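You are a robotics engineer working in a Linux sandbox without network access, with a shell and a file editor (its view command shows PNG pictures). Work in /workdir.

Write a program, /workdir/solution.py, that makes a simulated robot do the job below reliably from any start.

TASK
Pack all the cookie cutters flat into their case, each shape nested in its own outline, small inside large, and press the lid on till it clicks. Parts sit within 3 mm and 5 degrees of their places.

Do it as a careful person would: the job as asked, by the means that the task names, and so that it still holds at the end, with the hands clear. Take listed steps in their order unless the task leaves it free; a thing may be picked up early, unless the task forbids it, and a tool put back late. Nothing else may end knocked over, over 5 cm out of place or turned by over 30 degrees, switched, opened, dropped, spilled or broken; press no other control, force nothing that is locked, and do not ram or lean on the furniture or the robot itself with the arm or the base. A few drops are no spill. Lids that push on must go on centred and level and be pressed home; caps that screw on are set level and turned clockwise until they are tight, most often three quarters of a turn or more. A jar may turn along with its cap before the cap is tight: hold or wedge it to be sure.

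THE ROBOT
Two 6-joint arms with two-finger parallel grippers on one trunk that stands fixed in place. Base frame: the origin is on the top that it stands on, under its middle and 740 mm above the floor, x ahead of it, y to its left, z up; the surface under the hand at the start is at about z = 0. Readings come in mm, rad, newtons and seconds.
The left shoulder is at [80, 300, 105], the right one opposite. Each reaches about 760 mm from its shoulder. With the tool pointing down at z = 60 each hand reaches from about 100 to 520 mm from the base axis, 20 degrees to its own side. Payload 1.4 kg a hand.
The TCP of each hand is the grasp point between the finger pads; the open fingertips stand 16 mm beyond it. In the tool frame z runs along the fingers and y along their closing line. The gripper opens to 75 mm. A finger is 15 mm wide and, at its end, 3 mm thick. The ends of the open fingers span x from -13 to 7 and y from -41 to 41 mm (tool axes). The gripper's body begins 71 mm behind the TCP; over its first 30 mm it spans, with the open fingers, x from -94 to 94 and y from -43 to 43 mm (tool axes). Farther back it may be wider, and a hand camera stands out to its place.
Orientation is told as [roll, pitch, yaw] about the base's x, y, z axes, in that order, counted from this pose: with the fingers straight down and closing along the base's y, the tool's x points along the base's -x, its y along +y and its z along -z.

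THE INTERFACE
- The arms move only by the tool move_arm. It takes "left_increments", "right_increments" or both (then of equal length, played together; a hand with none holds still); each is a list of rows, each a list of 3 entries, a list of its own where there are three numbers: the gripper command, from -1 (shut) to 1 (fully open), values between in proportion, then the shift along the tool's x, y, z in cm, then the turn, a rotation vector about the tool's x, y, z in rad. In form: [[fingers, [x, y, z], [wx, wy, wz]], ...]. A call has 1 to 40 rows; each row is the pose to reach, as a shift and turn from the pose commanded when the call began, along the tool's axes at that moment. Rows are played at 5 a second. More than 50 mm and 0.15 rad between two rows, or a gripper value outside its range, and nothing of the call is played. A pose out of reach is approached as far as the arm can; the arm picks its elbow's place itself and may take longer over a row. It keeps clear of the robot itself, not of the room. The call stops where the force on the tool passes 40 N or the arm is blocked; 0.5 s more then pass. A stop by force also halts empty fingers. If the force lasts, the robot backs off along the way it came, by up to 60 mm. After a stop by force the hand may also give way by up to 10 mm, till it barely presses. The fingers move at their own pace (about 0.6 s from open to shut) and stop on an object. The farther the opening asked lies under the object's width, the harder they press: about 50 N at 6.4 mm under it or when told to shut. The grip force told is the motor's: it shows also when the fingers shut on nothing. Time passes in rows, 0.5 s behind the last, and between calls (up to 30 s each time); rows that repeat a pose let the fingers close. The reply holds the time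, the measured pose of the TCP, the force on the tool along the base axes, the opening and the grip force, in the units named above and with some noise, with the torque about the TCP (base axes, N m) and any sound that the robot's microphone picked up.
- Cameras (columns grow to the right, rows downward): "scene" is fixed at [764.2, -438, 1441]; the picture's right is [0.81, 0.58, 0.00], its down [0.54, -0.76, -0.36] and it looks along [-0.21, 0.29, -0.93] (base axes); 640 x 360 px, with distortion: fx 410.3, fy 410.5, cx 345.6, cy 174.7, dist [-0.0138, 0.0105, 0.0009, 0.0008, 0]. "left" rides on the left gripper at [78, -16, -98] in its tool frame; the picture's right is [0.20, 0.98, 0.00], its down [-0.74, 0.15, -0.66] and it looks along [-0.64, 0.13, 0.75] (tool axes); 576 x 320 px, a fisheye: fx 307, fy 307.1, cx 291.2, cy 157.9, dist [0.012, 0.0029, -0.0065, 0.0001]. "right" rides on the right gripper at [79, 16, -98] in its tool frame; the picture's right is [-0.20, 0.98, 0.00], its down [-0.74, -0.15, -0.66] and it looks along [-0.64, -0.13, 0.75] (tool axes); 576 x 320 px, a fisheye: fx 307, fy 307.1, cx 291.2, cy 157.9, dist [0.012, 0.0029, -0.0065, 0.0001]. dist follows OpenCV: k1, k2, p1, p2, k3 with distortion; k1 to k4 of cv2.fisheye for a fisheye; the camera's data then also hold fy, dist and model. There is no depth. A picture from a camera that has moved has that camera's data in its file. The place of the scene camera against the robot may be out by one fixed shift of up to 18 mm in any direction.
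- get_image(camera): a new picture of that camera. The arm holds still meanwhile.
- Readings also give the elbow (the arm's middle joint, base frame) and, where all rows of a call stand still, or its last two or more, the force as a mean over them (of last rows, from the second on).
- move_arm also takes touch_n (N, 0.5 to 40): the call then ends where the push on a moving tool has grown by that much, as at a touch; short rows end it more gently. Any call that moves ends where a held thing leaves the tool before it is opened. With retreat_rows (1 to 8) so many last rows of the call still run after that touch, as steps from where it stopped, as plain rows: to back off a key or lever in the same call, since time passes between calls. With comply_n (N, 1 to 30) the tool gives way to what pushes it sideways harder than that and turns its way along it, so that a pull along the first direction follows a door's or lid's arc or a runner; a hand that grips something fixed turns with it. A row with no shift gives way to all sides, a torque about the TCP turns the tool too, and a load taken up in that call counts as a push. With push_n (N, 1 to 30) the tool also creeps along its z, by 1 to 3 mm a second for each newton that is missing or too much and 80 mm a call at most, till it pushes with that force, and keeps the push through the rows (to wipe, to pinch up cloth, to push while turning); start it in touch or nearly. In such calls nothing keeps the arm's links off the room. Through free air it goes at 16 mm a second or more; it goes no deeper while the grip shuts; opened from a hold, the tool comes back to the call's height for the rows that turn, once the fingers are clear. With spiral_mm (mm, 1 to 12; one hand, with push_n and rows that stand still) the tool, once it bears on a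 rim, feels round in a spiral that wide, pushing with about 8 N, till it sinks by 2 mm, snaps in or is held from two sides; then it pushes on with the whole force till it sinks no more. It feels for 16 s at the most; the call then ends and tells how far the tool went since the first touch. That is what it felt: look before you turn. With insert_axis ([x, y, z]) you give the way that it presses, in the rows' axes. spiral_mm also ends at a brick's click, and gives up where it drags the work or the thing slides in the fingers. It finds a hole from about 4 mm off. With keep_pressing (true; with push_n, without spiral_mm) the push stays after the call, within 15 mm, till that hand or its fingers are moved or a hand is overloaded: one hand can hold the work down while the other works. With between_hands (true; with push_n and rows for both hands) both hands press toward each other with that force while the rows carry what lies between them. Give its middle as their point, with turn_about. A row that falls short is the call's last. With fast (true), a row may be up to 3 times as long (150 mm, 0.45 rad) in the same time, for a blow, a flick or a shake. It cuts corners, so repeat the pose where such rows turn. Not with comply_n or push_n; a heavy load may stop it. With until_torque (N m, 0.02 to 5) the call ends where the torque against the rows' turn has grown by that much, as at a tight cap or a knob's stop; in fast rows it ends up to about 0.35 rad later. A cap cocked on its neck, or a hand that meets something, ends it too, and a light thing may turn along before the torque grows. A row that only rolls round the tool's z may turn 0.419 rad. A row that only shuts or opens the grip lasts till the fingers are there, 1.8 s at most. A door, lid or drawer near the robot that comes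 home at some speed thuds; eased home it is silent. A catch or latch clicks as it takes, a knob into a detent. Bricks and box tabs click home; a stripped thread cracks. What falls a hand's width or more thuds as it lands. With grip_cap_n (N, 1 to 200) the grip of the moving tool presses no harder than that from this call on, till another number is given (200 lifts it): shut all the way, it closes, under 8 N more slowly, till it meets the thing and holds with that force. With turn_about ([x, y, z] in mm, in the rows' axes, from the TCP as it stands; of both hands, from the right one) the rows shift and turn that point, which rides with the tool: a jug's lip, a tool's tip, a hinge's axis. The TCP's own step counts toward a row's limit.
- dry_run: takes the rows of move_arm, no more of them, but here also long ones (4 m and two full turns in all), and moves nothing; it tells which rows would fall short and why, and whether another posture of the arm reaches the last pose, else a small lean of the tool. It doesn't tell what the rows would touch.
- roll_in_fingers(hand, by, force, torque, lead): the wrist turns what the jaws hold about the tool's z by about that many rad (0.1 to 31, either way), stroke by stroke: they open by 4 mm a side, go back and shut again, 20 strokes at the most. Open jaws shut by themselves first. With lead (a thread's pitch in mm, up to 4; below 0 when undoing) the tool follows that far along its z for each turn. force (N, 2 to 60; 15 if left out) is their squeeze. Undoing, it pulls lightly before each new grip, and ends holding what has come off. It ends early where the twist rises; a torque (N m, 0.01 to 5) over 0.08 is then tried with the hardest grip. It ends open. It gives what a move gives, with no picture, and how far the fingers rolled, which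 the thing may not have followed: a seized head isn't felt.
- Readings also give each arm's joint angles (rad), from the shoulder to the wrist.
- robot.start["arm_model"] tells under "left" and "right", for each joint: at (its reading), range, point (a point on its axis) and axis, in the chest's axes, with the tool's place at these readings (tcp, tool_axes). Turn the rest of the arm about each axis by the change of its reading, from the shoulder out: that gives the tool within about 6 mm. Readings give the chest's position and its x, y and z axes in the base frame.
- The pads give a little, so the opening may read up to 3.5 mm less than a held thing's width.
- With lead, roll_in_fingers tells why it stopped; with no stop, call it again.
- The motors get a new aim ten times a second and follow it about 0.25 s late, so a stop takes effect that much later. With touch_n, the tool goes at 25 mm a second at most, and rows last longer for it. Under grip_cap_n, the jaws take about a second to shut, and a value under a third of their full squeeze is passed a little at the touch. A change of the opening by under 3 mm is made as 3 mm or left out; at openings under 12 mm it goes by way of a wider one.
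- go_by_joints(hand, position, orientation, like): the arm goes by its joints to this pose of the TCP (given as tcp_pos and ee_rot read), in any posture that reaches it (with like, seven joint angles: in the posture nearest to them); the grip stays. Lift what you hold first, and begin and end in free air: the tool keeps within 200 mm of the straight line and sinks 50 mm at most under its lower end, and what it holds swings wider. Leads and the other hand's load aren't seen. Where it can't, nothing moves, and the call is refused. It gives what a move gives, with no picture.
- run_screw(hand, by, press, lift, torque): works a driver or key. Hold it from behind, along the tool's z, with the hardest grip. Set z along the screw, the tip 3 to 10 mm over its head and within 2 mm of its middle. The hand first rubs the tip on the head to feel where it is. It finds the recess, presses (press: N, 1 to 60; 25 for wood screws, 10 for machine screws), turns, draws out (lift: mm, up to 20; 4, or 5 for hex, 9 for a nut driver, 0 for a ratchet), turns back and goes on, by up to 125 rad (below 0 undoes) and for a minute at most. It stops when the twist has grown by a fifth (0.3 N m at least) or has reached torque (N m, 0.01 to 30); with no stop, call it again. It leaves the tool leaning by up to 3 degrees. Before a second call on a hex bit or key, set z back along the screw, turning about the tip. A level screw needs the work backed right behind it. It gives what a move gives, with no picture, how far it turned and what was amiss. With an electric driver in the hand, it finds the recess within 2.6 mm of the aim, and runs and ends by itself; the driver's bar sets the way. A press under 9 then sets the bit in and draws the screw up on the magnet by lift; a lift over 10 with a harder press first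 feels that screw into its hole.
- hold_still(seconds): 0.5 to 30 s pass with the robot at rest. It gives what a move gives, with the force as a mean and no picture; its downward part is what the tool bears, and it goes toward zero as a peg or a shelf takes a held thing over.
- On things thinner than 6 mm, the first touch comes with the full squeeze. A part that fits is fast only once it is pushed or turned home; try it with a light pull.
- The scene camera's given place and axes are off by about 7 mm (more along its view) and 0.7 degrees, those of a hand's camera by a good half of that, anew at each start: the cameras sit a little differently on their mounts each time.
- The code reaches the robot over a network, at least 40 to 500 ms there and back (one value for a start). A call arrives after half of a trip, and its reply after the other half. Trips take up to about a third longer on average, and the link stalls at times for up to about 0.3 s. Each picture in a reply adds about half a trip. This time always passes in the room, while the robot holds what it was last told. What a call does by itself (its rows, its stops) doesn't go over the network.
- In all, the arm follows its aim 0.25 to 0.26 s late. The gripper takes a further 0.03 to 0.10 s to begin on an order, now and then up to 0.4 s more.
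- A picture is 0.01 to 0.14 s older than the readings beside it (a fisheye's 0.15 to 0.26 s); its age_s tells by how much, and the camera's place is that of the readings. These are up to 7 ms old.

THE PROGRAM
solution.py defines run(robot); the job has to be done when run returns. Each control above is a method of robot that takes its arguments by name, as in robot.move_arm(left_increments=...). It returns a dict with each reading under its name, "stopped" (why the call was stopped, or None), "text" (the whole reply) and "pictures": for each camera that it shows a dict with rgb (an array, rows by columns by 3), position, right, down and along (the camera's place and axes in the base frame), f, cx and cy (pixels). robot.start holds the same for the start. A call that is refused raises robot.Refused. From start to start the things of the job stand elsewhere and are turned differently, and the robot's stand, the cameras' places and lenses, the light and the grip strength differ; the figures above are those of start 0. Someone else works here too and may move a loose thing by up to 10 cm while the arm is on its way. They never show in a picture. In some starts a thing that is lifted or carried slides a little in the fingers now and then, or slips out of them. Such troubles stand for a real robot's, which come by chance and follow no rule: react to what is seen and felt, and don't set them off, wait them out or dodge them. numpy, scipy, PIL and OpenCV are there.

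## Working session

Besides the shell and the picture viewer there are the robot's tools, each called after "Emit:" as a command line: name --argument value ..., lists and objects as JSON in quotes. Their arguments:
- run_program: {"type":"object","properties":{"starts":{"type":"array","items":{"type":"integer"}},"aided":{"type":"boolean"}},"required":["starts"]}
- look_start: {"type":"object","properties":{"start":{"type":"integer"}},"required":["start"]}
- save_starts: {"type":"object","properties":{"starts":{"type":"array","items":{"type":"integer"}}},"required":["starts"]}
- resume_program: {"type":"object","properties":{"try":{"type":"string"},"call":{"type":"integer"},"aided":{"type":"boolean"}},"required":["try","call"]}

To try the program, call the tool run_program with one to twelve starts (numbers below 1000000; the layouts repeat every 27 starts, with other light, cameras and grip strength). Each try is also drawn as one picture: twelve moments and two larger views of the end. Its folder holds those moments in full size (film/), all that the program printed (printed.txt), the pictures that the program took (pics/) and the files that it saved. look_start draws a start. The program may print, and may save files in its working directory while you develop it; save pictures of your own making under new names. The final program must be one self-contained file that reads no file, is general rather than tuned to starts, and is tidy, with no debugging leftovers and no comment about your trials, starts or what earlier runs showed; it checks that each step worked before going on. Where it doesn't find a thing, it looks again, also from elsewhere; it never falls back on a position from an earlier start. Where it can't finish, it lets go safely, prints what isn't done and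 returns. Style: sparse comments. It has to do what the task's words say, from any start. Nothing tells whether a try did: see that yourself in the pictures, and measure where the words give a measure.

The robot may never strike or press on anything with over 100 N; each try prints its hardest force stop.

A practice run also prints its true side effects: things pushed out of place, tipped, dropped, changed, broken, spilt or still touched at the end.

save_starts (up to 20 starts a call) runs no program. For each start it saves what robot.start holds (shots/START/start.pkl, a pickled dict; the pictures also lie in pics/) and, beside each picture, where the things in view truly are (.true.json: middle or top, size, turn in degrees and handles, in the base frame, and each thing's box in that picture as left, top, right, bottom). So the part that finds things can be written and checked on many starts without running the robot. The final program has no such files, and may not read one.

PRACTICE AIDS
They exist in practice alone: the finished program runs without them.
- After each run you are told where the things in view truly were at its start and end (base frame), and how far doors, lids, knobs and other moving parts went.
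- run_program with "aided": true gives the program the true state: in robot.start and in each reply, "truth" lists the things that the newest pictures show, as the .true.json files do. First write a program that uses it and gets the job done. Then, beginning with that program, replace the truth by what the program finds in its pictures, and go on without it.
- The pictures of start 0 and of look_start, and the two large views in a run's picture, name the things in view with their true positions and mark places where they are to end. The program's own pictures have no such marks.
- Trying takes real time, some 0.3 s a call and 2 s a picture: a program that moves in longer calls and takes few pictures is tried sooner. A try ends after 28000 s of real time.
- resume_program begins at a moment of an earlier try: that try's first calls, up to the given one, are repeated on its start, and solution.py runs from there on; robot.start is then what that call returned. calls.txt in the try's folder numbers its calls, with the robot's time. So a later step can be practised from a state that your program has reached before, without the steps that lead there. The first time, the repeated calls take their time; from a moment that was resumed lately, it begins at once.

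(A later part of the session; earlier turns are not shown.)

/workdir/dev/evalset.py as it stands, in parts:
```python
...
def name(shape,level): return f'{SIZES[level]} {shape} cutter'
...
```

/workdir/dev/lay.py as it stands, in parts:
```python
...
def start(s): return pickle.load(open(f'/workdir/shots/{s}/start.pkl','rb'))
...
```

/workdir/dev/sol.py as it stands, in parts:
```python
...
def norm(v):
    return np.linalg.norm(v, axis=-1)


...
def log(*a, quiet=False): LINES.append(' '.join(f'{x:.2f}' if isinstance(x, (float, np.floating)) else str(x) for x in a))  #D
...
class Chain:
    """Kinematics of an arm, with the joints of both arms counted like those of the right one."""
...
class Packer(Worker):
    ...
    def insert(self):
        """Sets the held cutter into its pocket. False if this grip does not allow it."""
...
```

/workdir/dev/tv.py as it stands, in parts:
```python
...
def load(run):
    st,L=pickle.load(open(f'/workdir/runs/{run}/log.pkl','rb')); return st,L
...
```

```bash
cd /workdir && cat src/30_view.py src/40_kin.py dev/harness.py dev/m1.py dev/build.sh dev/lg.sh dev/score.py dev/tl.py
```

```text
# ---------------------------------------------------------------- pictures

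BLUR, PALM_ROW = 1.15, 270


class View:
    """A picture with its camera. Poses of things are told in the camera's frame."""

    def __init__(self, picture):
        self.rgb = np.asarray(picture['rgb'], np.float32)
        self.size = np.array(self.rgb.shape[1::-1])
        self.focal = np.array([picture['f'], picture.get('fy', picture['f'])])
        self.centre = np.array([picture['cx'], picture['cy']])
        self.dist = np.r_[picture.get('dist', []), np.zeros(5)]
        self.fisheye = picture.get('model') == 'fisheye'
        u, _, vt = np.linalg.svd(np.array([picture[k] for k in ('right', 'down', 'along')]).T)
        self.told = pose(picture['position'])
        self.told[:3, :3] = u @ vt
        self.blocked = np.zeros(self.rgb.shape[:2], np.float32)
        self.mount, self.slot = np.eye(4), 0.

    def pixel(self, X):
        k = self.dist
        if self.fisheye:
            r = norm(X[..., :2]) + 1e-9
            a = np.arctan2(r, X[..., 2])
            s = np.minimum(a * a, 2.)
            a = a * (1 + s * (k[0] + s * (k[1] + s * (k[2] + s * k[3]))))
            return X[..., :2] * (a / r)[..., None] * self.focal + self.centre
        x, y = X[..., 0] / X[..., 2], X[..., 1] / X[..., 2]
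        s = x * x + y * y
        g = 1 + s * (k[0] + s * (k[1] + s * k[4]))
        return np.stack([x * g + 2 * k[2] * x * y + k[3] * (s + 2 * x * x),
                         y * g + 2 * k[3] * x * y + k[2] * (s + 2 * y * y)], -1) * self.focal + self.centre

    def ray(self, uv):
        m = (np.asarray(uv, float) - self.centre) / self.focal
        for _ in range(6):
            r = norm(m)[..., None] + 1e-9
            X = np.concatenate([m * np.sin(r) / r, np.cos(r)] if self.fisheye else [m, r * 0 + 1], -1)
            m = m + (uv - self.pixel(X)) / self.focal
        return unit(X)

    def on_plane(self, camera, uv, z):
        d = self.ray(uv) @ camera[:3, :3].T
        return camera[:3, 3] + d * (z - camera[2, 3]) / np.minimum(d[..., 2:], -1e-3)

    def inside(self, uv, margin=0):
        return ((uv > margin) & (uv < self.size - 1 - margin)).all(-1)

    def paint(self, solids, corner=(0, 0), size=None, zoom=1):
        """Mask of convex solids, each given by its corners."""
        mask = np.zeros(np.array(self.size if size is None else size)[::-1] * zoom, np.uint8)
        for uv in ((self.pixel(np.asarray(solids)) - corner + .5) * zoom - .5) * 16:
            cv2.fillConvexPoly(mask, cv2.convexHull(uv.round().astype(np.int32)), 1, cv2.LINE_8, 4)
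        return mask

    def samples(self, body, T, others=()):
        """The body's edge samples in open view: numbers, pixels and outward normals."""
        i, out = body.visible(inv(T)[:3, 3])
        X = apply(T, body.points[i])
        uv = self.pixel(X)
        n = unit(self.pixel(X + .1 * body.tangent[i] @ T[:3, :3].T) - uv)[:, ::-1] * [1, -1]
        out = out @ T[:3, :3].T
        n *= np.sign(dot(self.pixel(X + .1 * out) - uv, n))[:, None]
        ok = self.inside(uv, 4)
        between_fingers = (np.abs(apply(self.mount, X)[:, 1]) < self.slot) & (uv[:, 1] < PALM_ROW)
        ok[ok] = between_fingers[ok] | (self.blocked[tuple(uv[ok, ::-1].round().astype(int).T)] == 0)
        for other, place in others:
            back = inv(place)
            for side in (-1.3, 1.3):
                ok[ok] = ~other.hides(back[:3, 3], apply(back, (X + side * out)[ok]), .99)
        return i[ok], uv[ok], n[ok]

    def edges(self, body, T, reach, others=(), glossy=False):
        """Seeks each sample's edge along its normal, up to reach pixels away."""
        i, uv, n = self.samples(body, T, others)
        if len(i) < 8:
            return i[:0], uv[:0], n[:0], len(i)
        band = body.width[i] > 0
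        side = apply(T, body.points[i] + body.face[i] * body.width[i, None] / 2)
        half = np.where(band, np.maximum(np.abs(dot(self.pixel(side) - uv, n)), .9), 0)
        shifts = np.arange(-reach - .5, reach + .51, .5)
        steps = np.arange(-reach - 7, reach + 7.01, .5)
        line = uv[:, None] + steps[:, None] * n[:, None]
        across = (n[:, ::-1] * [1, -1])[:, None]
        profile = sum(cv2.remap(self.rgb, (line + k * across).astype(np.float32), None, cv2.INTER_CUBIC,
                                borderMode=cv2.BORDER_REPLICATE) for k in (-1, 0, 1)) / 3
        slope = np.gradient(profile, .5, axis=1)
        x = (steps - shifts[:, None]).astype(np.float32)
        outer, inner = (np.exp(-.5 * ((x - h[:, None, None].astype(np.float32)) / BLUR) ** 2) @ slope / 2
                        for h in (half, -half))
        overlap = np.exp(-(np.maximum(half, .9) / BLUR) ** 2)[:, None]
        power = dot(outer, outer)
        both = (power + dot(inner, inner) - 2 * overlap * dot(outer, inner)) / (1 - overlap ** 2)
        power = np.where(band[:, None], both, power)
        gate = ramp(-dot(outer, body.hue[i][:, None]) / np.sqrt(power + 1), 0, .33)
        if band.any():
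            middle = profile[band, 13:-13]
            bright = likeness(middle, body.colour) * middle.max(-1)
            gate[band] = (bright / np.maximum(bright.max(1, keepdims=True), 50)) ** 3
            if glossy:
                pale, k = profile[band].min(-1), np.arange(13, len(steps) - 13)
                aside = np.minimum(2 * half[band] + 4, 13).astype(int)[:, None]
                glare = pale[:, k] - np.maximum(*(np.take_along_axis(pale, k + way * aside, 1) for way in (-1, 1)))
                gate[band] = np.maximum(gate[band], .8 * ramp(glare, 15, 45) * ramp(pale[:, k], 90, 140))
        peak = (power[:, 1:-1] >= power[:, :-2]) & (power[:, 1:-1] > power[:, 2:])
        score = peak * (np.sqrt(power) * gate * np.exp(-.5 * (shifts / reach) ** 2))[:, 1:-1]
        j, k = score.argmax(1) + 1, np.arange(len(i))
        a, b, c = power[k, j - 1], power[k, j], power[k, j + 1]
        shift = shifts[j] + np.clip(.25 * (a - c) / (a - 2 * b + c - 1e-6), -.5, .5)
        ok = score.max(1) > 6
        return i[ok], (uv + shift[:, None] * n)[ok], n[ok], len(i)

    def fit(self, body, T, spread, reaches=(6, 4, 3, 2, 2), others=()):
        """Fits the body's pose to its edges, starting from T, which is good to spread in its own axes."""
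        fit = self.fit_edges(body, T, spread, reaches, others, False)
        if fit.share < .85 and body.width.any():
            glossy = self.fit_edges(body, T, spread, reaches, others, True)
            return glossy if glossy.share > fit.share + .04 else fit
        return fit

    def fit_edges(self, body, T, spread, reaches, others, glossy):
        start, prior = T, np.diag(1 / np.array(spread, float) ** 2)
        for reach in reaches:
            i, uv, n, count = self.edges(body, T, reach, others, glossy)
            if len(i) < 8:
                return Fit(start, 0., 0, prior)
            P = body.points[i]
            for _ in range(3):
                miss = dot(self.pixel(apply(T, P)) - uv, n)
                G = (dot(self.pixel(apply(T, P + .01 * np.eye(3)[:, None])) - uv, n) - miss).T / .01
                J = np.c_[G, np.cross(P, G)]
                weight = 1 / ((reach / 5) ** 2 + miss ** 2) / 2
                H = (J.T * weight) @ J + prior
                d = -np.linalg.solve(H, J.T @ (weight * miss) + prior @ twist(inv(start) @ T))
                T = T @ pose(d[:3], d[3:])
        good = int((np.abs(miss) < .7).sum())
        return Fit(T, good / count, good, H)

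    def slide(self, body, T, reach, others=()):
        """T swung about the camera to where the body's outline meets most edges."""
        i, uv, n = self.samples(body, T, others)
        keep = (body.width[i] == 0) | (dot(inv(T)[:3, 3] - body.points[i], body.face[i]) < 0)
        i, uv, n = i[keep], uv[keep], n[keep]
        span = np.arange(-reach, reach + 1, 2.)
        grid = np.stack(np.meshgrid(span, span), -1).reshape(-1, 2)
        score = np.zeros(len(grid))
        for hue in np.unique(body.hue[i], axis=0):
            k = (body.hue[i] == hue).all(1)
            plane = cv2.GaussianBlur(self.rgb @ -hue.astype(np.float32), (0, 0), 2)
            slope = np.dstack(np.gradient(plane)[::-1]) * (1 - self.blocked[..., None])
            seen = cv2.remap(slope, (uv[k][:, None] + grid).astype(np.float32), None, cv2.INTER_LINEAR)
            score += np.clip(dot(seen, n[k][:, None]), -8, 8).sum(0)
        middle = uv.mean(0) if len(uv) else self.centre
        return pose(turn=np.cross(self.ray(middle), self.ray(middle + grid[score.argmax()]))) @ T

    def guess_cutters(self, camera, level, shapes, near, radius, foot, covers):
        """Shapes and poses whose silhouettes match the level's colour around a point, the best first."""
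        scale, half = 1.5, 48
        span = np.arange(-radius // scale - half, radius // scale + half + 1) * scale
        grid = near + np.stack(np.meshgrid(span, span), -1)
        X = apply(inv(camera), np.dstack([grid, grid[..., 0] * 0 + foot + HEIGHT]))
        uv = self.pixel(X).astype(np.float32)
        shown = self.inside(uv) & (cv2.remap(self.blocked, uv, None, cv2.INTER_NEAREST) == 0) & ~covers(grid)
        ink = (likeness(cv2.remap(self.rgb, uv, None, cv2.INTER_LINEAR), COLOURS[level]) * shown).astype(np.float32)
        balance = np.float32(1.5 * ink - .5 * shown)
        aside = norm(grid - near)[half:-half, half:-half] / radius
        shrink, middle = HEIGHT / (camera[2, 3] - foot), near
        for _ in range(2):
            guesses = []
            for shape in shapes:
                for yaw in np.arange(0, 2 * PI / SYMMETRY[shape] - .01, PI / 12):
                    top = grown(outline_of(shape, level), -1) @ flat(0, 0, yaw)[:2, :2].T
                    rings = [top + s * shrink * (camera[:2, 3] - middle - top) for s in np.linspace(0, 1, 14)]
                    rings = [np.int32((ring / scale + half) * 16) for ring in rings]
                    mask = cv2.polylines(np.zeros((2 * half + 1,) * 2, np.uint8), rings, True, 1, 2, shift=4)
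                    halo = np.float32(cv2.dilate(mask, np.ones((11, 11), np.uint8)) - mask)
                    score = (cv2.matchTemplate(balance, np.float32(mask), cv2.TM_CCORR)
                             - cv2.matchTemplate(ink, halo, cv2.TM_CCORR)) / mask.sum() - .15 * aside
                    at = grid[half:-half, half:-half].reshape(-1, 2)[score.argmax()]
                    guesses.append((score.max(), shape, flat(*at, yaw, foot)))
            guesses.sort(key=lambda guess: -guess[0])
            middle = guesses[0][2][:2, 3]
        return [guess[1:] for guess in guesses if guess[0] > max(.1, guesses[0][0] - .25)]


class Fit:
    def __init__(self, place, share, count, information):
        self.place, self.share, self.count, self.information = place, share, count, information

    def good(self, share=.55, count=30):
        return self.share >= share and self.count >= count


# ---------------------------------------------------------------- the arms

SHOULDER, UPPER_ARM, FOREARM, FOREARM_BEND, WRIST = 20., 264., 252.2, .2402, 73.9
TCP = np.array([44.1, 0., 166.3])
DOWN = pose(turn=(0, PI, 0))


class Chain:
    """Kinematics of an arm, with the joints of both arms counted like those of the right one."""

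    def __init__(self, start, side):
        model = start['arm_model'][side]
        self.base = np.array(start['chest position']) + np.r_[model['point'][0][:2], model['point'][1][2]]
        limits = np.array(model['range'])[[0, 1, 3, 4, 5, 6]] - np.array([0, 0, 0, 0, PI / 2, 0])[:, None]
        if side == 'left':
            limits[0] = -limits[0, ::-1]
        self.low, self.high = limits.T
        self.low[2] = FOREARM_BEND + .1

    def joints(self, q):
        """Places of the elbow, the wrist's first joint and its middle."""
        a = np.array([q[1], q[1] + q[2] - FOREARM_BEND, q[1] + q[2] + q[3]])
        links = np.array([UPPER_ARM, FOREARM, WRIST])
        r = SHOULDER + np.cumsum(links * np.sin(a))
        return self.base + np.c_[r * np.cos(q[0]), r * np.sin(q[0]), np.cumsum(links * np.cos(a))]

    def forward(self, q):
        T = (pose(self.joints(q)[2], (0, 0, q[0])) @ pose(turn=(0, q[1] + q[2] + q[3], 0))
             @ pose(turn=(q[4], 0, 0)) @ pose(turn=(0, 0, q[5])))
        T[:3, 3] += T[:3, :3] @ TCP
        return T

    def inverse(self, T):
        """Joint angles for a pose; the elbow stays just short of straight where it is too far."""
        w = apply(T, -TCP) - self.base
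        swing = np.arctan2(w[1], w[0])
        M = flat(0, 0, -swing)[:3, :3] @ T[:3, :3]
        pitch = np.arctan2(M[0, 2], M[2, 2]) % (2 * PI)
        r, z = np.hypot(*w[:2]) - SHOULDER - WRIST * np.sin(pitch), w[2] - WRIST * np.cos(pitch)
        bend = np.arccos(np.clip((r * r + z * z - UPPER_ARM ** 2 - FOREARM ** 2) / (2 * UPPER_ARM * FOREARM), -1, .989))
        lift = np.arctan2(r, z) - np.arctan2(FOREARM * np.sin(bend), UPPER_ARM + FOREARM * np.cos(bend))
        return np.array([swing, lift, bend + FOREARM_BEND, pitch - lift - bend - FOREARM_BEND,
                         -np.arcsin(np.clip(M[1, 2], -1, 1)), np.arctan2(M[1, 0], M[1, 1])])

    def jacobian(self, q):
        """Shift and turn of the tool, in its own axes, for each joint."""
        back = inv(self.forward(q))
        return np.array([twist(back @ self.forward(q + 1e-5 * e)) for e in np.eye(6)]).T / 1e-5

    def margin(self, q):
        """How far the joints stay from their ends and the elbow from straight."""
        return min((q - self.low).min(), (self.high - q).min(), (q[2] - FOREARM_BEND - .12) / 2)


def read_pose(reply, side):
    T = pose(reply[side + '_tcp_pos'])
    T[:3, :3] = Rotation.from_euler('xyz', reply[side + '_ee_rot']).as_matrix() @ DOWN[:3, :3]
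    return T



import pickle, time, traceback
LOG=[]; LIMIT=900
class Spy:
    def __init__(s,robot): s.r=robot; s.start=robot.start; s.Refused=robot.Refused
    def __getattr__(s,name):
        def f(**kw):
            t=time.time()
            if len(LOG)>LIMIT: raise RuntimeError('call limit')
            try: r=getattr(s.r,name)(**kw)
            except s.Refused as e: LOG.append(dict(call=name,kw=kw,refused=str(e))); raise
            k=dict(r)
            if 'pictures' in k: k['pictures']={c:dict(p,rgb=cv2.imencode('.png',np.asarray(p['rgb']))[1]) for c,p in k['pictures'].items()}
            LOG.append(dict(call=name,kw=kw,r=k,dt=time.time()-t))
            if name=='get_image': log('#%d'%len(LOG),kw['camera'])
            return r
        return f
real_run=run
def run(robot):
    t=time.time()
    try: dev_main(Spy(robot))
    except Exception: log(traceback.format_exc()); print(traceback.format_exc()[-200:])
    finally:
        print('calls',len(LOG),'real',round(time.time()-t))
        if True:
            pickle.dump((robot.start,LOG),open('log.pkl','wb')); open('log.txt','w').write('\n'.join(LINES))
LIMIT=1600
def dev_main(robot): real_run(robot)
#!/bin/bash
cd /workdir; cat src/[0-9]*.py > dev/sol.py; cp dev/sol.py solution.py
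[ -n "$1" ] && cat "$@" >> solution.py
python3 -m py_compile solution.py
#!/bin/bash
for r in "$@"; do echo == $r; grep -v '^nudge\|^follow\|^#\|^case\|^held\|^steady\|^again\|^survey\|^at grasp\|^tips\|^  nest\|^line up\|^passed\|^spot\|^  inner' /workdir/runs/$r/log.txt | sed 's/  */ /g; s/^STOP.*stops so far/STOP/' | cut -c1-${W:-150}; done
"""score.py RUN...: true offsets of the cutters (aided runs), last sight of each"""
import pickle,sys,numpy as np
P={'star':(-45,45),'heart':(45,45),'round':(-45,-45),'square':(45,-45)}; S={'star':72,'heart':360,'round':1e-9,'square':90}
for run in sys.argv[1:]:
    st,L=pickle.load(open(f'/workdir/runs/{run}/log.pkl','rb')); o={}; case=None
    for e in L:
        T={t['name']:t for t in e.get('r',{}).get('truth',[])}
        case=T.get('cookie cutter case',case)
        for n,t in T.items():
            if n.endswith('cutter') and case:
                a=np.radians(case['yaw']); d=np.array(t['centre'][:2])-case['centre'][:2]; sh=n.split()[1]
                d=np.array([[np.cos(a),np.sin(a)],[-np.sin(a),np.cos(a)]])@d-P[sh]
                o[n]=(d,(t['yaw']-case['yaw']+S[sh]/2)%S[sh]-S[sh]/2,t['centre'][2],t['tilt'])
    print(run,'; '.join(f"{n[:2]}{n.split()[1][:2]} {d[0]:.0f},{d[1]:.0f} {y:.0f}d"+(f' z{z} t{t}' if abs(z-19)>1 or t>1 else '') for n,(d,y,z,t) in sorted(o.items(),key=lambda k:k[0].split()[::-1])))
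"""tl.py RUN a b shape: log lines from call a to b with the true offsets of that shape's cutters from their seat"""
import pickle,sys,re,numpy as np
P={'star':(-45,45),'heart':(45,45),'round':(-45,-45),'square':(45,-45)}; S={'star':72,'heart':360,'round':1e-9,'square':90}
run,a,b,sh=sys.argv[1],int(sys.argv[2]),int(sys.argv[3]),sys.argv[4]
skip=sys.argv[5] if len(sys.argv)>5 else '^(follow|case|steady|survey|tips|held)'
st,L=pickle.load(open(f'/workdir/runs/{run}/log.pkl','rb')); case=None; tr={}
for k,e in enumerate(L):
    T={t['name']:t for t in e.get('r',{}).get('truth',[])}
    case=T.get('cookie cutter case',case); s=''
    for n,t in sorted(T.items()):
        if n.endswith('cutter') and case and n.split()[1]==sh:
            an=np.radians(case['yaw']); d=np.array(t['centre'][:2])-case['centre'][:2]
            d=np.array([[np.cos(an),np.sin(an)],[-np.sin(an),np.cos(an)]])@d-P[sh]
            if np.hypot(*d)<40: s+=f" {n[:2]}({d[0]:.1f},{d[1]:.1f},z{t['centre'][2]-19:.0f} y{(t['yaw']-case['yaw']+S[sh]/2)%S[sh]-S[sh]/2:.0f} t{t['tilt']})"
    tr[k+1]=s
n=0
for l in open(f'/workdir/runs/{run}/log.txt'):
    l=re.sub(' +',' ',l.rstrip()); m=re.match(r'#(\d+)',l)
    if m: n=int(m.group(1)); l+=tr[n]
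    if a<=n<=b and not re.match(skip,l): print(l[:170])
```

```bash
cd /workdir && grep -n "" runs/024_start57/log.txt | grep -v ':nudge\|:follow\|:case\|:steady\|:survey\|:tips\|:  nest\|:line up\|:passed\|:  inner\|:held\|:CHECK' | sed 's/  */ /g' | awk '/large round/{f=1} f' | head -50 | cut -c1-190
```

```text
966:pick large round cutter [ 800.7 -523. -0.6] cost 10.20 q [-320.1 1194.8 827.9 77.6 93.2 1686.6]
968:#555 right
969:again 0.90 108 [ -9.6 -3.5 3.1 -7.4 -3.7 -18.1]
971:#557 right
972:again 0.81 99 [ 0.2 0. -0.7 3.7 3.7 18.9]
974:glide [ 0.9 -1.1 0.2] 0.87
976:glide [ 0.8 -1.1 -0.2] 0.80
977:at grasp [-0.7 1.3 0.2 4.8 -3.1 1.9]
978:at grasp [-0.7 1.3 0.2 4.8 -3.1 1.9]
979:take large round cutter 2.00 1.00
981:#562 right
984:TROUBLE the large round cutter does not show in the fingers
985:#564 right
988:#565 scene
991:#568 right
992:spot 0 [ 789.1 -520.9] 0.00 round 0.87 110
993:pick large round cutter [ 818. -533.7 0.4] cost 11.58 q [ -268.4 1276. 754. -29.8 -75.3 -1544. ]
995:#571 right
996:again 0.52 52 [ -0.7 9.8 -1.1 -2.4 -12.6 -26.8]
997:again 0.97 95 [-11.9 6.8 2.2 -17.7 0.4 20.2]
1000:#574 right
1001:again 0.83 79 [-0.1 -0.7 -0. -3.2 8.2 27.2]
1005:glide [ 1. -1. 0.4] 0.86
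1007:glide [ 0.1 -0.1 -0.2] 0.79
1008:at grasp [-0.1 0.1 0.2 -0.7 0.7 0.1]
1009:at grasp [-0.1 0.1 0.2 -0.7 0.7 0.1]
1010:take large round cutter 2.00 0.30
1012:#581 right
1015:TROUBLE the large round cutter does not show in the fingers
1016:#583 right
1019:#584 scene
1022:#587 right
1023:spot 0 [ 802. -528.4] 0.00 round 0.89 113
1024:pick large round cutter [ 827.2 -534.6 0.5] cost 16.23 q [ -283.9 1346. 607.8 50. -139.5 -1582.4]
1026:#590 right
1027:again 0.18 23 [ 7.5 6. -5.5 -12.3 -2.7 -87.7]
1028:again 0.85 111 [-11.1 7.5 1.1 -5. -10.5 43.7]
1031:#593 right
1032:again 0.87 76 [ -0.6 -0. -0.1 1.1 9.9 -51.5]
1036:glide [1.9 2.7 1.9] 0.74
1038:glide [ 1. 0.3 -0.4] 0.66
1039:at grasp [-0.9 -0.4 0.5 0.1 -2.1 -3. ]
1040:at grasp [-0.9 -0.4 0.5 0.1 -2.1 -3. ]
1041:take large round cutter 2.00 0.30
1043:#600 right
1046:TROUBLE the large round cutter does not show in the fingers
1047:#602 right
1051:#604 scene
1054:#607 right
1055:spot 0 [ 808.3 -528.3] 0.00 round 0.87 111
```

```bash
cd /workdir && for r in 54 55 56 57 60 61 66 68 69 76 78 80; do echo == $r; grep -B9 -A2 '^take.* 2.00 ' runs/024_start$r/log.txt | grep '^pick\|^glide\|^at grasp\|^take\|^TROUBLE\|^STOP' | sed 's/  */ /g' | cut -c1-130; done | head -90
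```

```text
== 54
glide [-1.1 0.3 -2.5] 0.84
glide [ 2.4 0.4 -0.2] 0.87
at grasp [-1. 2.2 0.2 -1.8 -1.7 -2.5]
at grasp [-0.5 1.6 0.1 -7.1 -4.8 -2.4]
take large square cutter 2.00 1.20
== 55
== 56
== 57
glide [ 0.1 0.7 -1.3] 0.96
glide [ 0.6 -0.4 -0.9] 0.93
at grasp [-0.6 0.4 1. 2. -5.8 2.1]
at grasp [-0.6 0.4 1. 2. -5.8 2.1]
take small round cutter 2.00 2.60
glide [ 0.9 -1.1 0.2] 0.87
glide [ 0.8 -1.1 -0.2] 0.80
at grasp [-0.7 1.3 0.2 4.8 -3.1 1.9]
at grasp [-0.7 1.3 0.2 4.8 -3.1 1.9]
take large round cutter 2.00 1.00
glide [ 1. -1. 0.4] 0.86
glide [ 0.1 -0.1 -0.2] 0.79
at grasp [-0.1 0.1 0.2 -0.7 0.7 0.1]
at grasp [-0.1 0.1 0.2 -0.7 0.7 0.1]
take large round cutter 2.00 0.30
glide [1.9 2.7 1.9] 0.74
glide [ 1. 0.3 -0.4] 0.66
at grasp [-0.9 -0.4 0.5 0.1 -2.1 -3. ]
at grasp [-0.9 -0.4 0.5 0.1 -2.1 -3. ]
take large round cutter 2.00 0.30
== 60
glide [ 0.9 1.1 -1.6] 0.94
glide [1.9 0.7 1. ] 0.92
at grasp [-2. -0.8 -1.1 -1.4 4. -1.7]
at grasp [ 0.3 -0.1 0.8 0.5 -5.3 1.5]
take small round cutter 2.00 3.20
== 61
glide [ 0.7 0.7 -1.5] 0.84
glide [-0.3 0.1 -1.8] 0.79
at grasp [ 0.5 0.2 1.9 1.3 -5.7 2.4]
at grasp [-1.6 -1.1 -0.8 -8.9 8.1 -9.1]
take small heart cutter 2.00 3.00
glide [-2.5 -1.6 -2.2] 1.00
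glide [ 1.4 -1.4 -0.1] 1.00
at grasp [-1.3 1.6 0.1 0.9 1. 3.6]
at grasp [-1.8 0.8 0.7 6.9 -1.7 -9.2]
take large round cutter 2.00 2.90
== 66
== 68
glide [-1. -1. -4.1] 0.92
glide [ 3. -0.5 1.2] 0.93
at grasp [-3.1 0.8 -1.2 1.5 2.1 5.3]
at grasp [ -0.3 -0.6 -0.8 2.5 -3.8 -12.4]
take small round cutter 2.00 2.60
== 69
== 76
glide [ 0. -1.1 -3.1] 0.81
glide [ 0.4 -0.3 -1.7] 0.77
at grasp [-0.1 0.4 1.9 -2.8 -9.6 1.1]
at grasp [ 0.6 0.1 1.4 -4. -14.4 0.2]
take medium star cutter 2.00 0.00
glide [-0.4 -3.7 -6.3] 0.76
glide [1. 0.2 2. ] 0.73
at grasp [-0.7 0.2 -1.9 0.6 -9. 1.8]
at grasp [ 4.2 -1. 0.2 -30.1 -54.7 -23.6]
take medium star cutter 2.00 0.90
glide [-1.3 0.5 -4.8] 0.61
glide [4.1 1.3 3.3] 0.62
at grasp [-4.4 -0.1 -3.4 -0. 2.7 -2.9]
at grasp [ -0.7 0.2 -1.3 2.2 -34.4 -9.4]
take medium star cutter 2.00 0.00
glide [-0.7 -0.6 -5.5] 0.64
glide [1.7 0.6 1.4] 0.60
at grasp [-1.7 -0.1 -1.3 -2.4 -5. 1.9]
at grasp [ 0.3 -0.3 -0.6 -3.2 -14.9 1.9]
take medium star cutter 2.00 0.00
glide [-0.5 0.2 -1.3] 0.89
glide [ 0.1 1.7 -0.6] 0.84
at grasp [-0.4 -1.7 0.7 -2.7 -5.8 -4.2]
at grasp [ 0.6 0.4 -0.2 0.8 -4.5 6.9]
take medium star cutter 2.00 0.40
glide [-0.3 -2.5 -6.4] 0.61
glide [ 4.2 -2. 3.6] 0.61
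at grasp [-3.1 3.4 -3.6 -1.1 1.1 6.3]
at grasp [ 0.6 -0.2 -0.8 -15.1 -36.4 -7.3]
take medium star cutter 2.00 0.20
glide [-1.1 1. -1.9] 0.77
glide [ 1.2 2.1 -0.6] 0.73
at grasp [-1.9 -1.6 0.6 -1.6 -1.3 -3.3]
at grasp [-3.1 0.5 -1. 6.7 19.8 6.3]
take medium star cutter 2.00 0.00
```

```bash
cd /workdir && cat > dev/pics.py <<'E'
"""pics.py RUN out n1 n2 ...: contact sheet of the pictures of those calls, with truth of a name"""
import pickle,sys,cv2,numpy as np
run,out=sys.argv[1:3]; ns=[int(a) for a in sys.argv[3:] if a.isdigit()]; name=[a for a in sys.argv[3:] if not a.isdigit()]
st,L=pickle.load(open(f'/workdir/runs/{run}/log.pkl','rb')); ims=[]
for n in ns:
    r=L[n-1]['r']
    for c,p in r['pictures'].items():
        im=cv2.imdecode(p['rgb'],1)[...,::-1].copy(); im=cv2.resize(im,(576,320))
        cv2.putText(im,str(n),(5,20),0,.7,(255,255,255),2); ims.append(im)
    for t in r.get('truth',[]):
        if name and name[0] in t['name']: print(n,t['name'],t['centre'],t['yaw'],t['tilt'])
while len(ims)%2: ims.append(ims[0]*0)
cv2.imwrite(out,np.vstack([np.hstack(ims[k:k+2]) for k in range(0,len(ims),2)]))
E
python3 dev/pics.py 024_start57 /tmp/a.png 557 562 574 581 'large round'; python3 - <<'E'
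import pickle,numpy as np
st,L=pickle.load(open('/workdir/runs/024_start57/log.pkl','rb'))
for n in range(556,563):
    e=L[n-1]; r=e['r']; print(n,e['call'],{k:(len(v) if isinstance(v,list) else v) for k,v in e['kw'].items()},r.get('right_tcp_pos'),r.get('right_ee_rot'),r.get('right_finger_gap'),r.get('right_grasp_force'),r.get('right_force'),[ (t['centre'],t['tilt']) for t in r.get('truth',[]) if 'large round' in t['name']])
E
```

```text
557 large round cutter [788.0, -521.0, 11.0] 0.0 0
562 large round cutter [801.0, -526.0, 11.0] 6.0 0
574 large round cutter [801.0, -526.0, 11.0] 6.0 0
581 large round cutter [811.0, -527.0, 11.0] 10.0 0
556 move_arm {'right_increments': 16} [745.3, -503.8, 30.9] [1.04, 0.052, -2.053] 21.1 0.1 [-0.7, 0.9, 2.3] [([788.0, -521.0, 11.0], 0)]
557 get_image {'camera': 'right'} None None None None None [([788.0, -521.0, 11.0], 0)]
558 move_arm {'right_increments': 12} [753.0, -508.6, 28.0] [1.053, 0.047, -2.03] 21.1 0.1 [-11.1, 4.0, 0.8] [([788.0, -521.0, 11.0], 0)]
559 move_arm {'right_increments': 9} [757.2, -510.4, 26.0] [1.047, 0.057, -2.03] 21.1 0.0 [-11.0, 5.1, 1.1] [([789.0, -522.0, 11.0], 0)]
560 move_arm {'right_increments': 1, 'grip_cap_n': 18.0} [757.6, -510.5, 25.6] [1.045, 0.063, -2.032] 1.0 0.0 [-10.0, 4.7, 0.8] [([801.0, -526.0, 11.0], 0)]
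561 move_arm {'right_increments': 7} [756.9, -507.7, 66.5] [1.08, 0.068, -2.026] 1.0 0.1 [5.9, -2.2, -2.1] [([801.0, -526.0, 11.0], 0)]
562 get_image {'camera': 'right'} None None None None None [([801.0, -526.0, 11.0], 0)]
```

View /tmp/a.png

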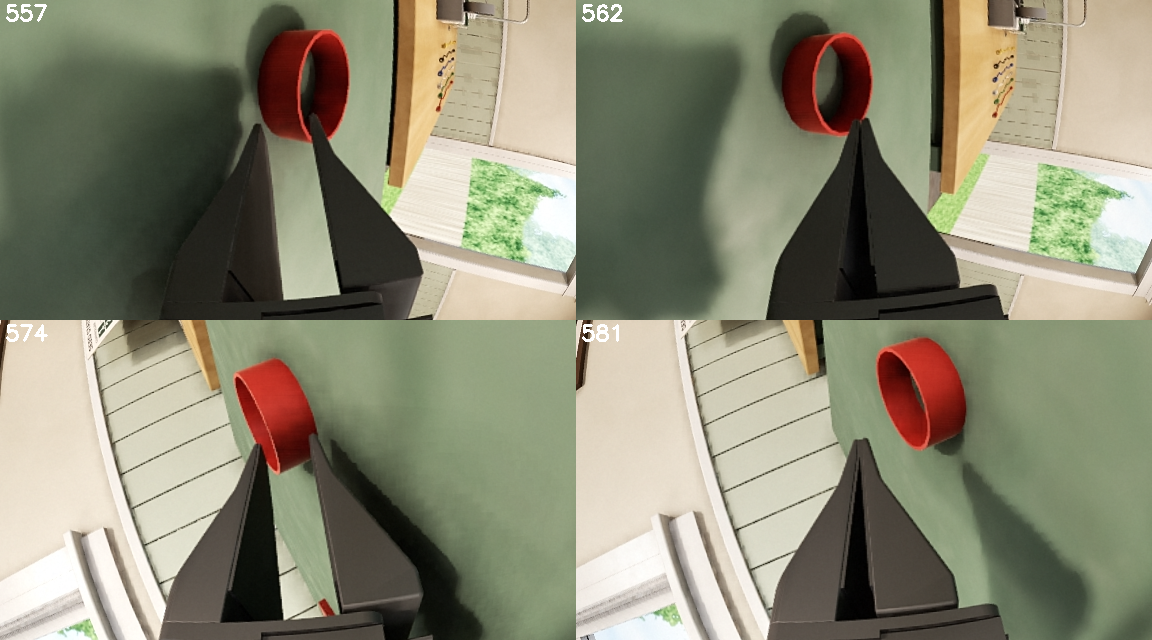

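```bash
cd /workdir && cat dev/tv.py | head -40; cat dev/m2.py; python3 - <<'E'
import sys,pickle,numpy as np
sys.path.insert(0,'dev'); from sol import *
st=pickle.load(open('shots/0/start.pkl','rb'))
c=Chain(st,'right'); print(c.base,c.low*1000,c.high*1000)
import json,glob
for s in range(27):
    T=json.load(open(glob.glob(f'shots/{s}/pics/*scene.true.json')[0]))
    T=T if isinstance(T,list) else T.get('things',T)
    o=[]
    for t in T:
        if t['name'].endswith('cutter'):
            p=np.array(t['centre'][:2]); r=min(norm(p-[80,300]),norm(p-[80,-300]))
            if r>660: o.append(f"{t['name'][:-7]} {r:.0f}")
    if o: print(s,o)
E
```

```text
from sol import *
import pickle
np.set_printoptions(precision=2,suppress=True,linewidth=200)
def pics(run):
    st,log=pickle.load(open(f'/workdir/runs/{run}/log.pkl','rb'))
    return st,[e for e in log if 'pic' in e]
def finger_mask(P):
    im=np.array([p['pic']['rgb'] for p in P]).astype(float); m=(np.percentile(im.max(3),85,axis=0)<85)&(np.median(im.max(3)-im.min(3),axis=0)<16)
    return cv2.dilate(m.astype(np.uint8),np.ones((9,9),np.uint8)).astype(np.float32)
def canvas(v,sc=3): return cv2.resize(v.rgb[...,::-1].clip(0,255).astype(np.uint8),None,fx=sc,fy=sc,interpolation=cv2.INTER_CUBIC)
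def dots(im,uv,col,sc=3,r=14):
    for p in uv: cv2.circle(im,tuple(int(x) for x in((p+.5)*sc*16-8)),r,col,-1,cv2.LINE_AA,4)
    return im
def draw(v,body,T,others=(),sc=3,im=None,reach=2):
    if im is None: im=canvas(v,sc)
    dots(im,v.samples(body,T,others)[1],(255,255,0),sc); 
    if reach: dots(im,v.edges(body,T,reach,others)[1],(255,0,255),sc,10)
    return im
def crop(im,c,h,sc=3):
    u=(np.array(c)*sc).astype(int); im=cv2.copyMakeBorder(im,2000,2000,2000,2000,0); return im[u[1]+2000-h:u[1]+2000+h,u[0]+2000-h:u[0]+2000+h].copy()
def grid(ims,n,out='/tmp/a.png'):
    ims=list(ims)
    while len(ims)%n: ims.append(ims[0]*0)
    cv2.imwrite(out,np.vstack([np.hstack(ims[i:i+n]) for i in range(0,len(ims),n)]))
def true_pose(t): return flat(*t['centre'][:2],np.radians(t['yaw']))
def load(run):
    st,L=pickle.load(open(f'/workdir/runs/{run}/log.pkl','rb')); return st,L
def shots(L,tag=None):
    last=None; out=[]
    for e in L:
        if e['call']=='get_image':
            if tag is None or e['tag'].startswith(tag): out.append(dict(pic=e['r']['pictures'][e['kw']['camera']],cam=e['kw']['camera'],last=last,tag=e['tag'],truth=e['r'].get('truth')))
        elif 'right_tcp_pos' in e['r']: last=e['r']
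    return out
class Dummy:
    def __init__(s,st): s.start=st
LIMIT=260
def dev_main(robot):
    P=Closer(robot)
    P.prepare(); P.table.loose=[c for c in P.table.loose]; P.persist(P.close,5)
[  59.9 -300.   105. ] [-2583.1 -1535.9   340.2 -1535.9 -1535.9 -2059.5] [3019.4 2059.5 3054.3 1535.9 1535.9 2059.5]
3 ['large round 742', 'small round 677']
6 ['large round 736', 'small round 661']
8 ['small round 677']
10 ['large round 699']
11 ['large square 695']
17 ['small round 723']
21 ['small heart 701', 'small round 713']
22 ['medium star 737']
```

```bash
cd /workdir && python3 - <<'E'
import pickle,numpy as np
np.set_printoptions(precision=1,suppress=True,linewidth=200)
for s in (54,56,60,69,76):
    st,L=pickle.load(open(f'/workdir/runs/024_start{s}/log.pkl','rb')); last=st; n=0
    for k,e in enumerate(L):
        if e['call']=='go_by_joints':
            h=e['kw']['hand']
            if 'r' in e and k>4 and n<7:
                r=e['r']; n+=1; print(s,k,round(r['time_s']-last['time_s'],1),np.subtract(r[h+'_tcp_pos'],last[h+'_tcp_pos']),1000*np.subtract(r[h+'_joint angles'],last[h+'_joint angles']),r['stopped'],r['text'].split('chest axes')[-1][60:160].replace('\n',' '))
            elif 'refused' in e: print(s,k,e['refused'][:200])
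        if 'r' in e and 'left_tcp_pos' in e['r']: last=e['r']
E
```

```text
54 5 2.6 [-0.3 -0.5  0. ] [ 0.  0.  0.  0.  2. -1.  0.] None 
54 526 1.1 [ 0.4  0.  -0.5] [0. 2. 0. 0. 0. 2. 1.] None 
54 721 1.1 [ 0.  -0.1 -0.9] [0. 0. 0. 2. 2. 0. 0.] None 
54 740 1.3 [ 0.3 -0.5 -0.8] [0. 0. 0. 0. 2. 0. 0.] None 
54 758 1.2 [-0.1 -0.2 -0.6] [0. 0. 0. 2. 2. 0. 0.] None 
54 795 1.3 [-0.1 -0.1 -0.5] [ 0.  0.  0.  1.  0.  0. -2.] None 
54 840 1.2 [ 0.2 -0.2 -0.7] [0. 0. 0. 2. 2. 0. 0.] None 
56 5 2.5 [-0.2 -0.4  0.1] [ 2.  0.  0.  0.  1. -1.  0.] None 
56 1031 1.2 [-0.5  0.4  0. ] [ 2.  0.  0.  0.  2. -2.  2.] None 
56 1305 1.2 [ 0.  -0.2  0. ] [-2.  0.  0.  0.  2.  0. -5.] None 
56 1326 1.2 [-0.5  0.5  0.5] [ 0. -2.  0.  0. -2. -2.  0.] None 
60 5 2.2 [-0.2 -0.5  0. ] [ 0.  0.  0.  0.  0. -1.  1.] None 
60 1334 1.0 [0.7 0.2 0.9] [-1.  0.  0. -6.  0.  0.  0.] None 
69 5 2.5 [-0.1 -0.4 -0.1] [ 0.  0.  0.  0.  0. -2.  2.] None 
69 670 1.1 [-0.2 -0.1 -0.3] [-2.  0.  0.  0.  0. -1. -4.] None 
76 5 2.2 [-0.5  0.5 -0.1] [ 0.  0.  0.  2.  0. -1.  0.] None 
76 345 1.0 [ 0.6 -1.   5.2] [  2. -10.   0.   0.  -4.   0.   2.] None so far: 1, the hardest at 40 N
76 617 1.0 [-0.1  0.2 -1.9] [ 0.  2.  0.  2. -1. -2.  0.] None so far: 2, the hardest at 40 N
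```

```bash
cd /workdir && grep -n "TROUBLE" runs/024_start69/log.txt | head -4; grep -n "TROUBLE" runs/024_start61/log.txt runs/024_start54/log.txt runs/024_start55/log.txt runs/024_start66/log.txt runs/024_start68/log.txt runs/024_start78/log.txt runs/024_start80/log.txt | cut -c10-120; n=$(grep -n "TROUBLE" runs/024_start69/log.txt | head -1 | cut -d: -f1); tail -n +$n runs/024_start69/log.txt | grep -v '^nudge\|^follow\|^case' | head -32 | sed 's/  */ /g' | cut -c1-130
```

```text
1087:TROUBLE the small heart cutter is not on its seat
1099:TROUBLE the large heart cutter is not where it was
1105:TROUBLE the arm was stopped
1122:TROUBLE the large red cutter is not where it seemed to be
start61/log.txt:76:TROUBLE the small blue cutter is not where it seemed to be
start61/log.txt:328:TROUBLE the small blue cutter is not where it seemed to be
start61/log.txt:352:TROUBLE the fingers did not get down beside the small heart cutter
start61/log.txt:375:TROUBLE the fingers did not get down beside the small heart cutter
start61/log.txt:397:TROUBLE the fingers did not get down beside the small heart cutter
start61/log.txt:588:TROUBLE the large red cutter is not where it seemed to be
start61/log.txt:745:TROUBLE the fingers did not get down beside the medium heart cutter
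start61/log.txt:936:TROUBLE the large red cutter is not where it seemed to be
start61/log.txt:949:TROUBLE the large red cutter is not where it seemed to be
start61/log.txt:1043:TROUBLE the large heart cutter could not be lined up
start61/log.txt:1142:TROUBLE the large red cutter is not where it seemed to be
start61/log.txt:1271:TROUBLE the medium round cutter does not show in its pocket
start61/log.txt:1420:TROUBLE the lid does not show in the fingers
start61/log.txt:1431:TROUBLE the lid does not show in the fingers
start54/log.txt:410:TROUBLE the medium star cutter could not be lined up
start54/log.txt:871:TROUBLE the arm was stopped
start54/log.txt:1006:TROUBLE the medium round cutter does not show in its pocket
start54/log.txt:1284:TROUBLE the fingers missed the lid
start54/log.txt:1500:TROUBLE the lid could not be brought near
start55/log.txt:282:TROUBLE the arm was stopped
start55/log.txt:446:TROUBLE the medium square cutter is not on its seat
start55/log.txt:508:TROUBLE the small square cutter does not show in its pocket
start55/log.txt:938:TROUBLE the medium round cutter does not show in its pocket
start55/log.txt:965:TROUBLE the medium round cutter does not show in its pocket
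start66/log.txt:39:TROUBLE the tiny round cutter does not show in the fingers
start66/log.txt:142:TROUBLE the tiny round cutter does not show in its pocket
start66/log.txt:901:TROUBLE the medium round cutter does not show in its pocket
start66/log.txt:938:TROUBLE the medium round cutter does not show in its pocket
start68/log.txt:42:TROUBLE the arm was stopped
start68/log.txt:57:TROUBLE the tiny white cutter is not where it seemed to be
start68/log.txt:459:TROUBLE the small round cutter does not show in its pocket
start68/log.txt:938:TROUBLE the arm was stopped
start68/log.txt:947:TROUBLE the large square cutter has slipped out
start68/log.txt:961:TROUBLE the large red cutter is not where it seemed to be
start68/log.txt:1064:TROUBLE the large square cutter is not on its seat
start78/log.txt:1384:TROUBLE the large square cutter is not on its seat
start78/log.txt:1395:TROUBLE the large square cutter is not where it was
start80/log.txt:239:TROUBLE the tiny round cutter does not show in its pocket
TROUBLE the small heart cutter is not on its seat
#660 scene
survey 0 1 1 0he 1he 2he [-12.6 9.9]
pick large heart cutter [ 184.6 -299.7 8. ] cost 1.24 q [-332.2 -566.5 2567.4 1054.1 -41.5 1240.9]
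#664 right
again 0.65 85 [ -0.4 1.7 -2. 37.1 -8.7 -10.2]
again 0.65 86 [ -0.4 1.8 -2. 38.8 -9.4 -10.8]
#666 right
again 0.60 76 [ 0.3 -0. 1.3 11.8 -7.6 4.8]
again 0.50 66 [ -3.8 4.5 -3.3 105.3 42.4 -15.8]
TROUBLE the large heart cutter is not where it was
#668 scene
survey 0 1 1 0 1he 2he [-12.6 9.9]
STOP : [-24.0, -290.0, 347.0] right hand out of reach, approached as far as the arm can: row 19 (row 19: the arm would meet the ro
TROUBLE the arm was stopped
#672 scene
survey 0 1 1 0 1he 2he [-12.6 9.9]
#675 right
spot 0 [ 183.6 -301.2] 0.00 None 0 0
spot 0 [ 183.6 -301.2] 13.00 heart 0.56 86
dry right hand would fall short: row 6, 7, 8, 9, 10, 11, 12, 13, 14, 15, 16, 17, 18, 19 (row 6: the arm would meet the robot's bod
#680 right
spot 0 [ 183.6 -301.2] 0.00 None 0 0
spot 0 [ 183.6 -301.2] 13.00 heart 0.56 82
dry right hand would fall short: row 10, 11, 12, 13, 14, 15, 16, 17, 18, 19 (row 10: the arm would meet the robot's body; short by
#685 right
spot 0 [ 183.6 -301.2] 0.00 None 0 0
spot 0 [ 183.6 -301.2] 13.00 heart 0.54 84
TROUBLE the large red cutter is not where it seemed to be
#686 scene
survey 0 1 1 1he 2he [-12.6 9.9]
pick medium heart cutter [ 185.6 -300.6 8. ] cost 1.25 q [ 343.2 -552.2 2561.3 1046. -41.5 -1223.6]
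```

```bash
cd /workdir && python3 dev/pics.py 024_start69 /tmp/a.png 659 664 666 675 'large heart'; grep -n "^CHECK large heart" runs/024_start69/log.txt | cut -c1-120; sed -n 60,77p runs/024_start61/log.txt | grep -v '^nudge\|^follow\|^case' | sed 's/  */ /g' | cut -c1-130;  sed -n 1410,1432p runs/024_start61/log.txt | grep -v '^nudge\|^follow\|^case' | sed 's/  */ /g' | cut -c1-130
```

```text
659 large heart cutter [206.0, -297.0, 19.0] 135.0 0
664 large heart cutter [206.0, -297.0, 19.0] 135.0 0
666 large heart cutter [206.0, -297.0, 19.0] 135.0 0
675 large heart cutter [206.0, -297.0, 19.0] 135.0 0
1075:CHECK large heart cutter 0.90 0.90 [-1.1 -0.7] [-1.2 -0.5 -0.8 16.6 -4.3]
1080:CHECK large heart cutter 0.85 0.87 [-1.1 -1. ] [-1.5 -1.4 -1.6 -3.4 -1.8]
1085:CHECK large heart cutter 0.91 0.88 [-0.6 -1.1] [-0.4 -1.8 -1.8 -9.8 -9.2]
#45 right
CHECK tiny round cutter 0.83 0.84 [-0.1 0.7] [ 0.3 0.7 -1.5 -0.7 10.8]
 inner [0.7]
#46 scene
survey 0 0 0 0 1 1 1 1 1 1 2 2 2 2 0 2 2 2 [-10.7 -11.3]
#49 right
spot 2 [265.3 -86.3] 0.00 None 0 0
#52 right
spot 2 [265.3 -86.3] 0.00 None 0 0
#55 right
spot 2 [265.3 -86.3] 0.00 None 0 0
spot 2 [265.3 -86.3] 13.00 None 0 0
TROUBLE the small blue cutter is not where it seemed to be
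#56 scene
at grasp [ 0. -1.3 0.2 -0.4 -3.1 -1.5]
at grasp [ 0. -1.3 0.2 -0.4 -3.1 -1.5]
take lid 32.40 30.90
#869 right
held 0.85 131 [-1.2 1.5 0. -1. 7.7 2.8]
#872 right
steady 0.06 0.50
held 0.50 74 [-2.6 6.4 -3.1 6.5 27.7 58.9]
TROUBLE the lid does not show in the fingers
#874 right
steady 0.08 0.51
held 0.51 77 [-3. 4.2 -3.6 16.7 17.3 72. ]
#876 scene
survey 1 1 0 2 2 0 2 [-11.7 -11.3]
#879 right
steady 0.10 0.54
held 0.54 81 [-1.5 3.6 -4.8 10.1 17. 63.2]
TROUBLE the lid does not show in the fingers
#881 right
```

View /tmp/a.png

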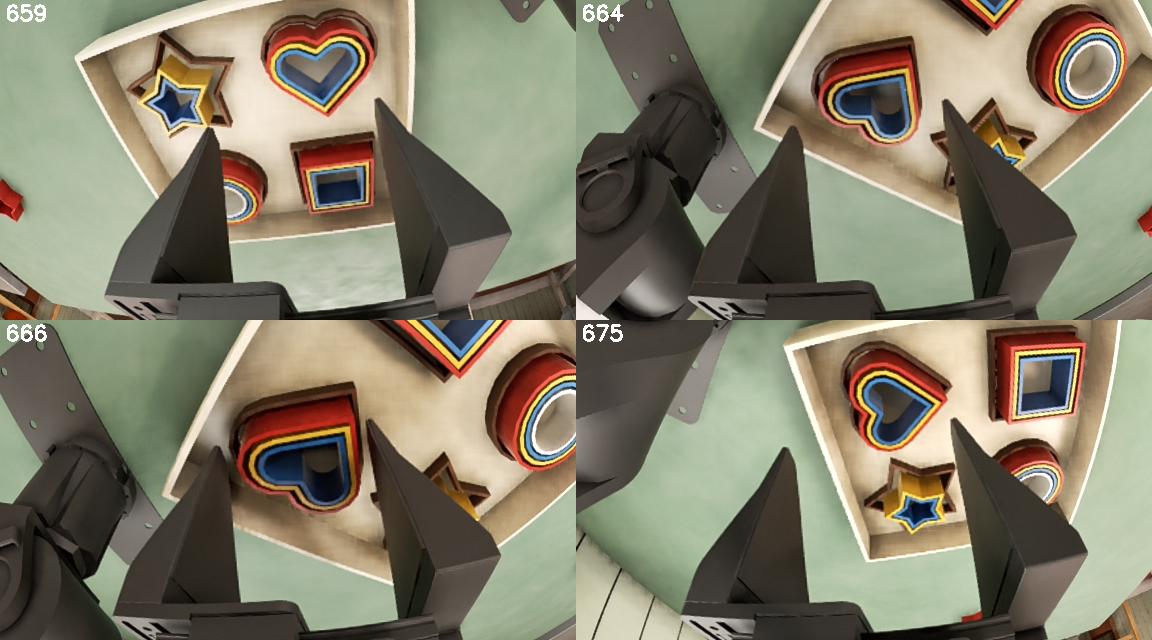

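```bash
cd /workdir && python3 dev/pics.py 024_start61 /tmp/a.png 46 869 872 879 'lid'; sed -n 328,376p runs/024_start61/log.txt | grep -v '^follow\|^case' | sed 's/  */ /g' | cut -c1-130 | head -24
```

```text
46 cutter case lid [779.0, -188.0, 21.0] -32.0 0
869 cutter case lid [486.0, -529.0, 67.0] -60.0 5
872 cutter case lid [446.0, -8.0, 60.0] -40.0 1
879 cutter case lid [450.0, -14.0, 58.0] -41.0 1
TROUBLE the small blue cutter is not where it seemed to be
#205 scene
survey 0 0 0 0 1 1 1 1 1 1 2 0 2 [-12.8 -10.6]
#208 right
spot 2 [ 656.2 -616.6] 0.00 heart 0.98 79
pick small heart cutter [ 648. -620.9 -0.2] cost 6.29 q [ -482. 984. 913.2 628.8 -209. -1873.5]
#211 right
again 0.91 88 [ 0.3 -1.8 -0.8 -14.3 -1.2 2.5]
#213 right
again 0.94 82 [-0.4 -0.8 0.4 -9.3 -2. 1.6]
glide [ 0.4 1.5 -3.8] 0.88
glide [ 0.2 0.3 -3.8] 0.88
at grasp [ 0.3 -0.3 4. 2.5 -11. -1.2]
nudge [ 0. 0. 13.7 -11.6 -1.9 0. ] [ -1.3 -2.1 9.3 -20.7 -3.8 -1.3] [ 0. 0. 17.3 16.9 16.4 0. ]
nudge [ 0. 0. 11.8 0. 2.1 0. ] [-1.7 -0.1 3.8 -8.3 -0.3 -0.6] [ 0. 0. 19.7 0. 12. 0. ]
nudge [ 0. 0. 0. 22.2 0. 10. ] [-1. -0.2 -0.3 0.7 0.1 5.9] [ 0. 0. 0. 11.4 0. 17.9]
nudge [0. 0. 8.4 7.1 2. 0. ] [ 0.1 0.2 -0.4 -0.4 1.8 -1.7] [ 0. 0. 24.1 16.4 15.6 0. ]
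at grasp [ 3.5 0.7 5.1 9. -28. -1.7]
TROUBLE the fingers did not get down beside the small heart cutter
#223 scene
survey 0 0 0 0 1 1 1 1 1 1 0 2he [-13.5 -11.3]
pick small heart cutter [ 647.3 -621. 0.1] cost 6.26 q [-541.4 1003.5 884.3 605.3 26.9 1575.2]
#227 right
again 0.97 91 [ 2.6 -1.5 -1.3 3. 6. -43.2]
```

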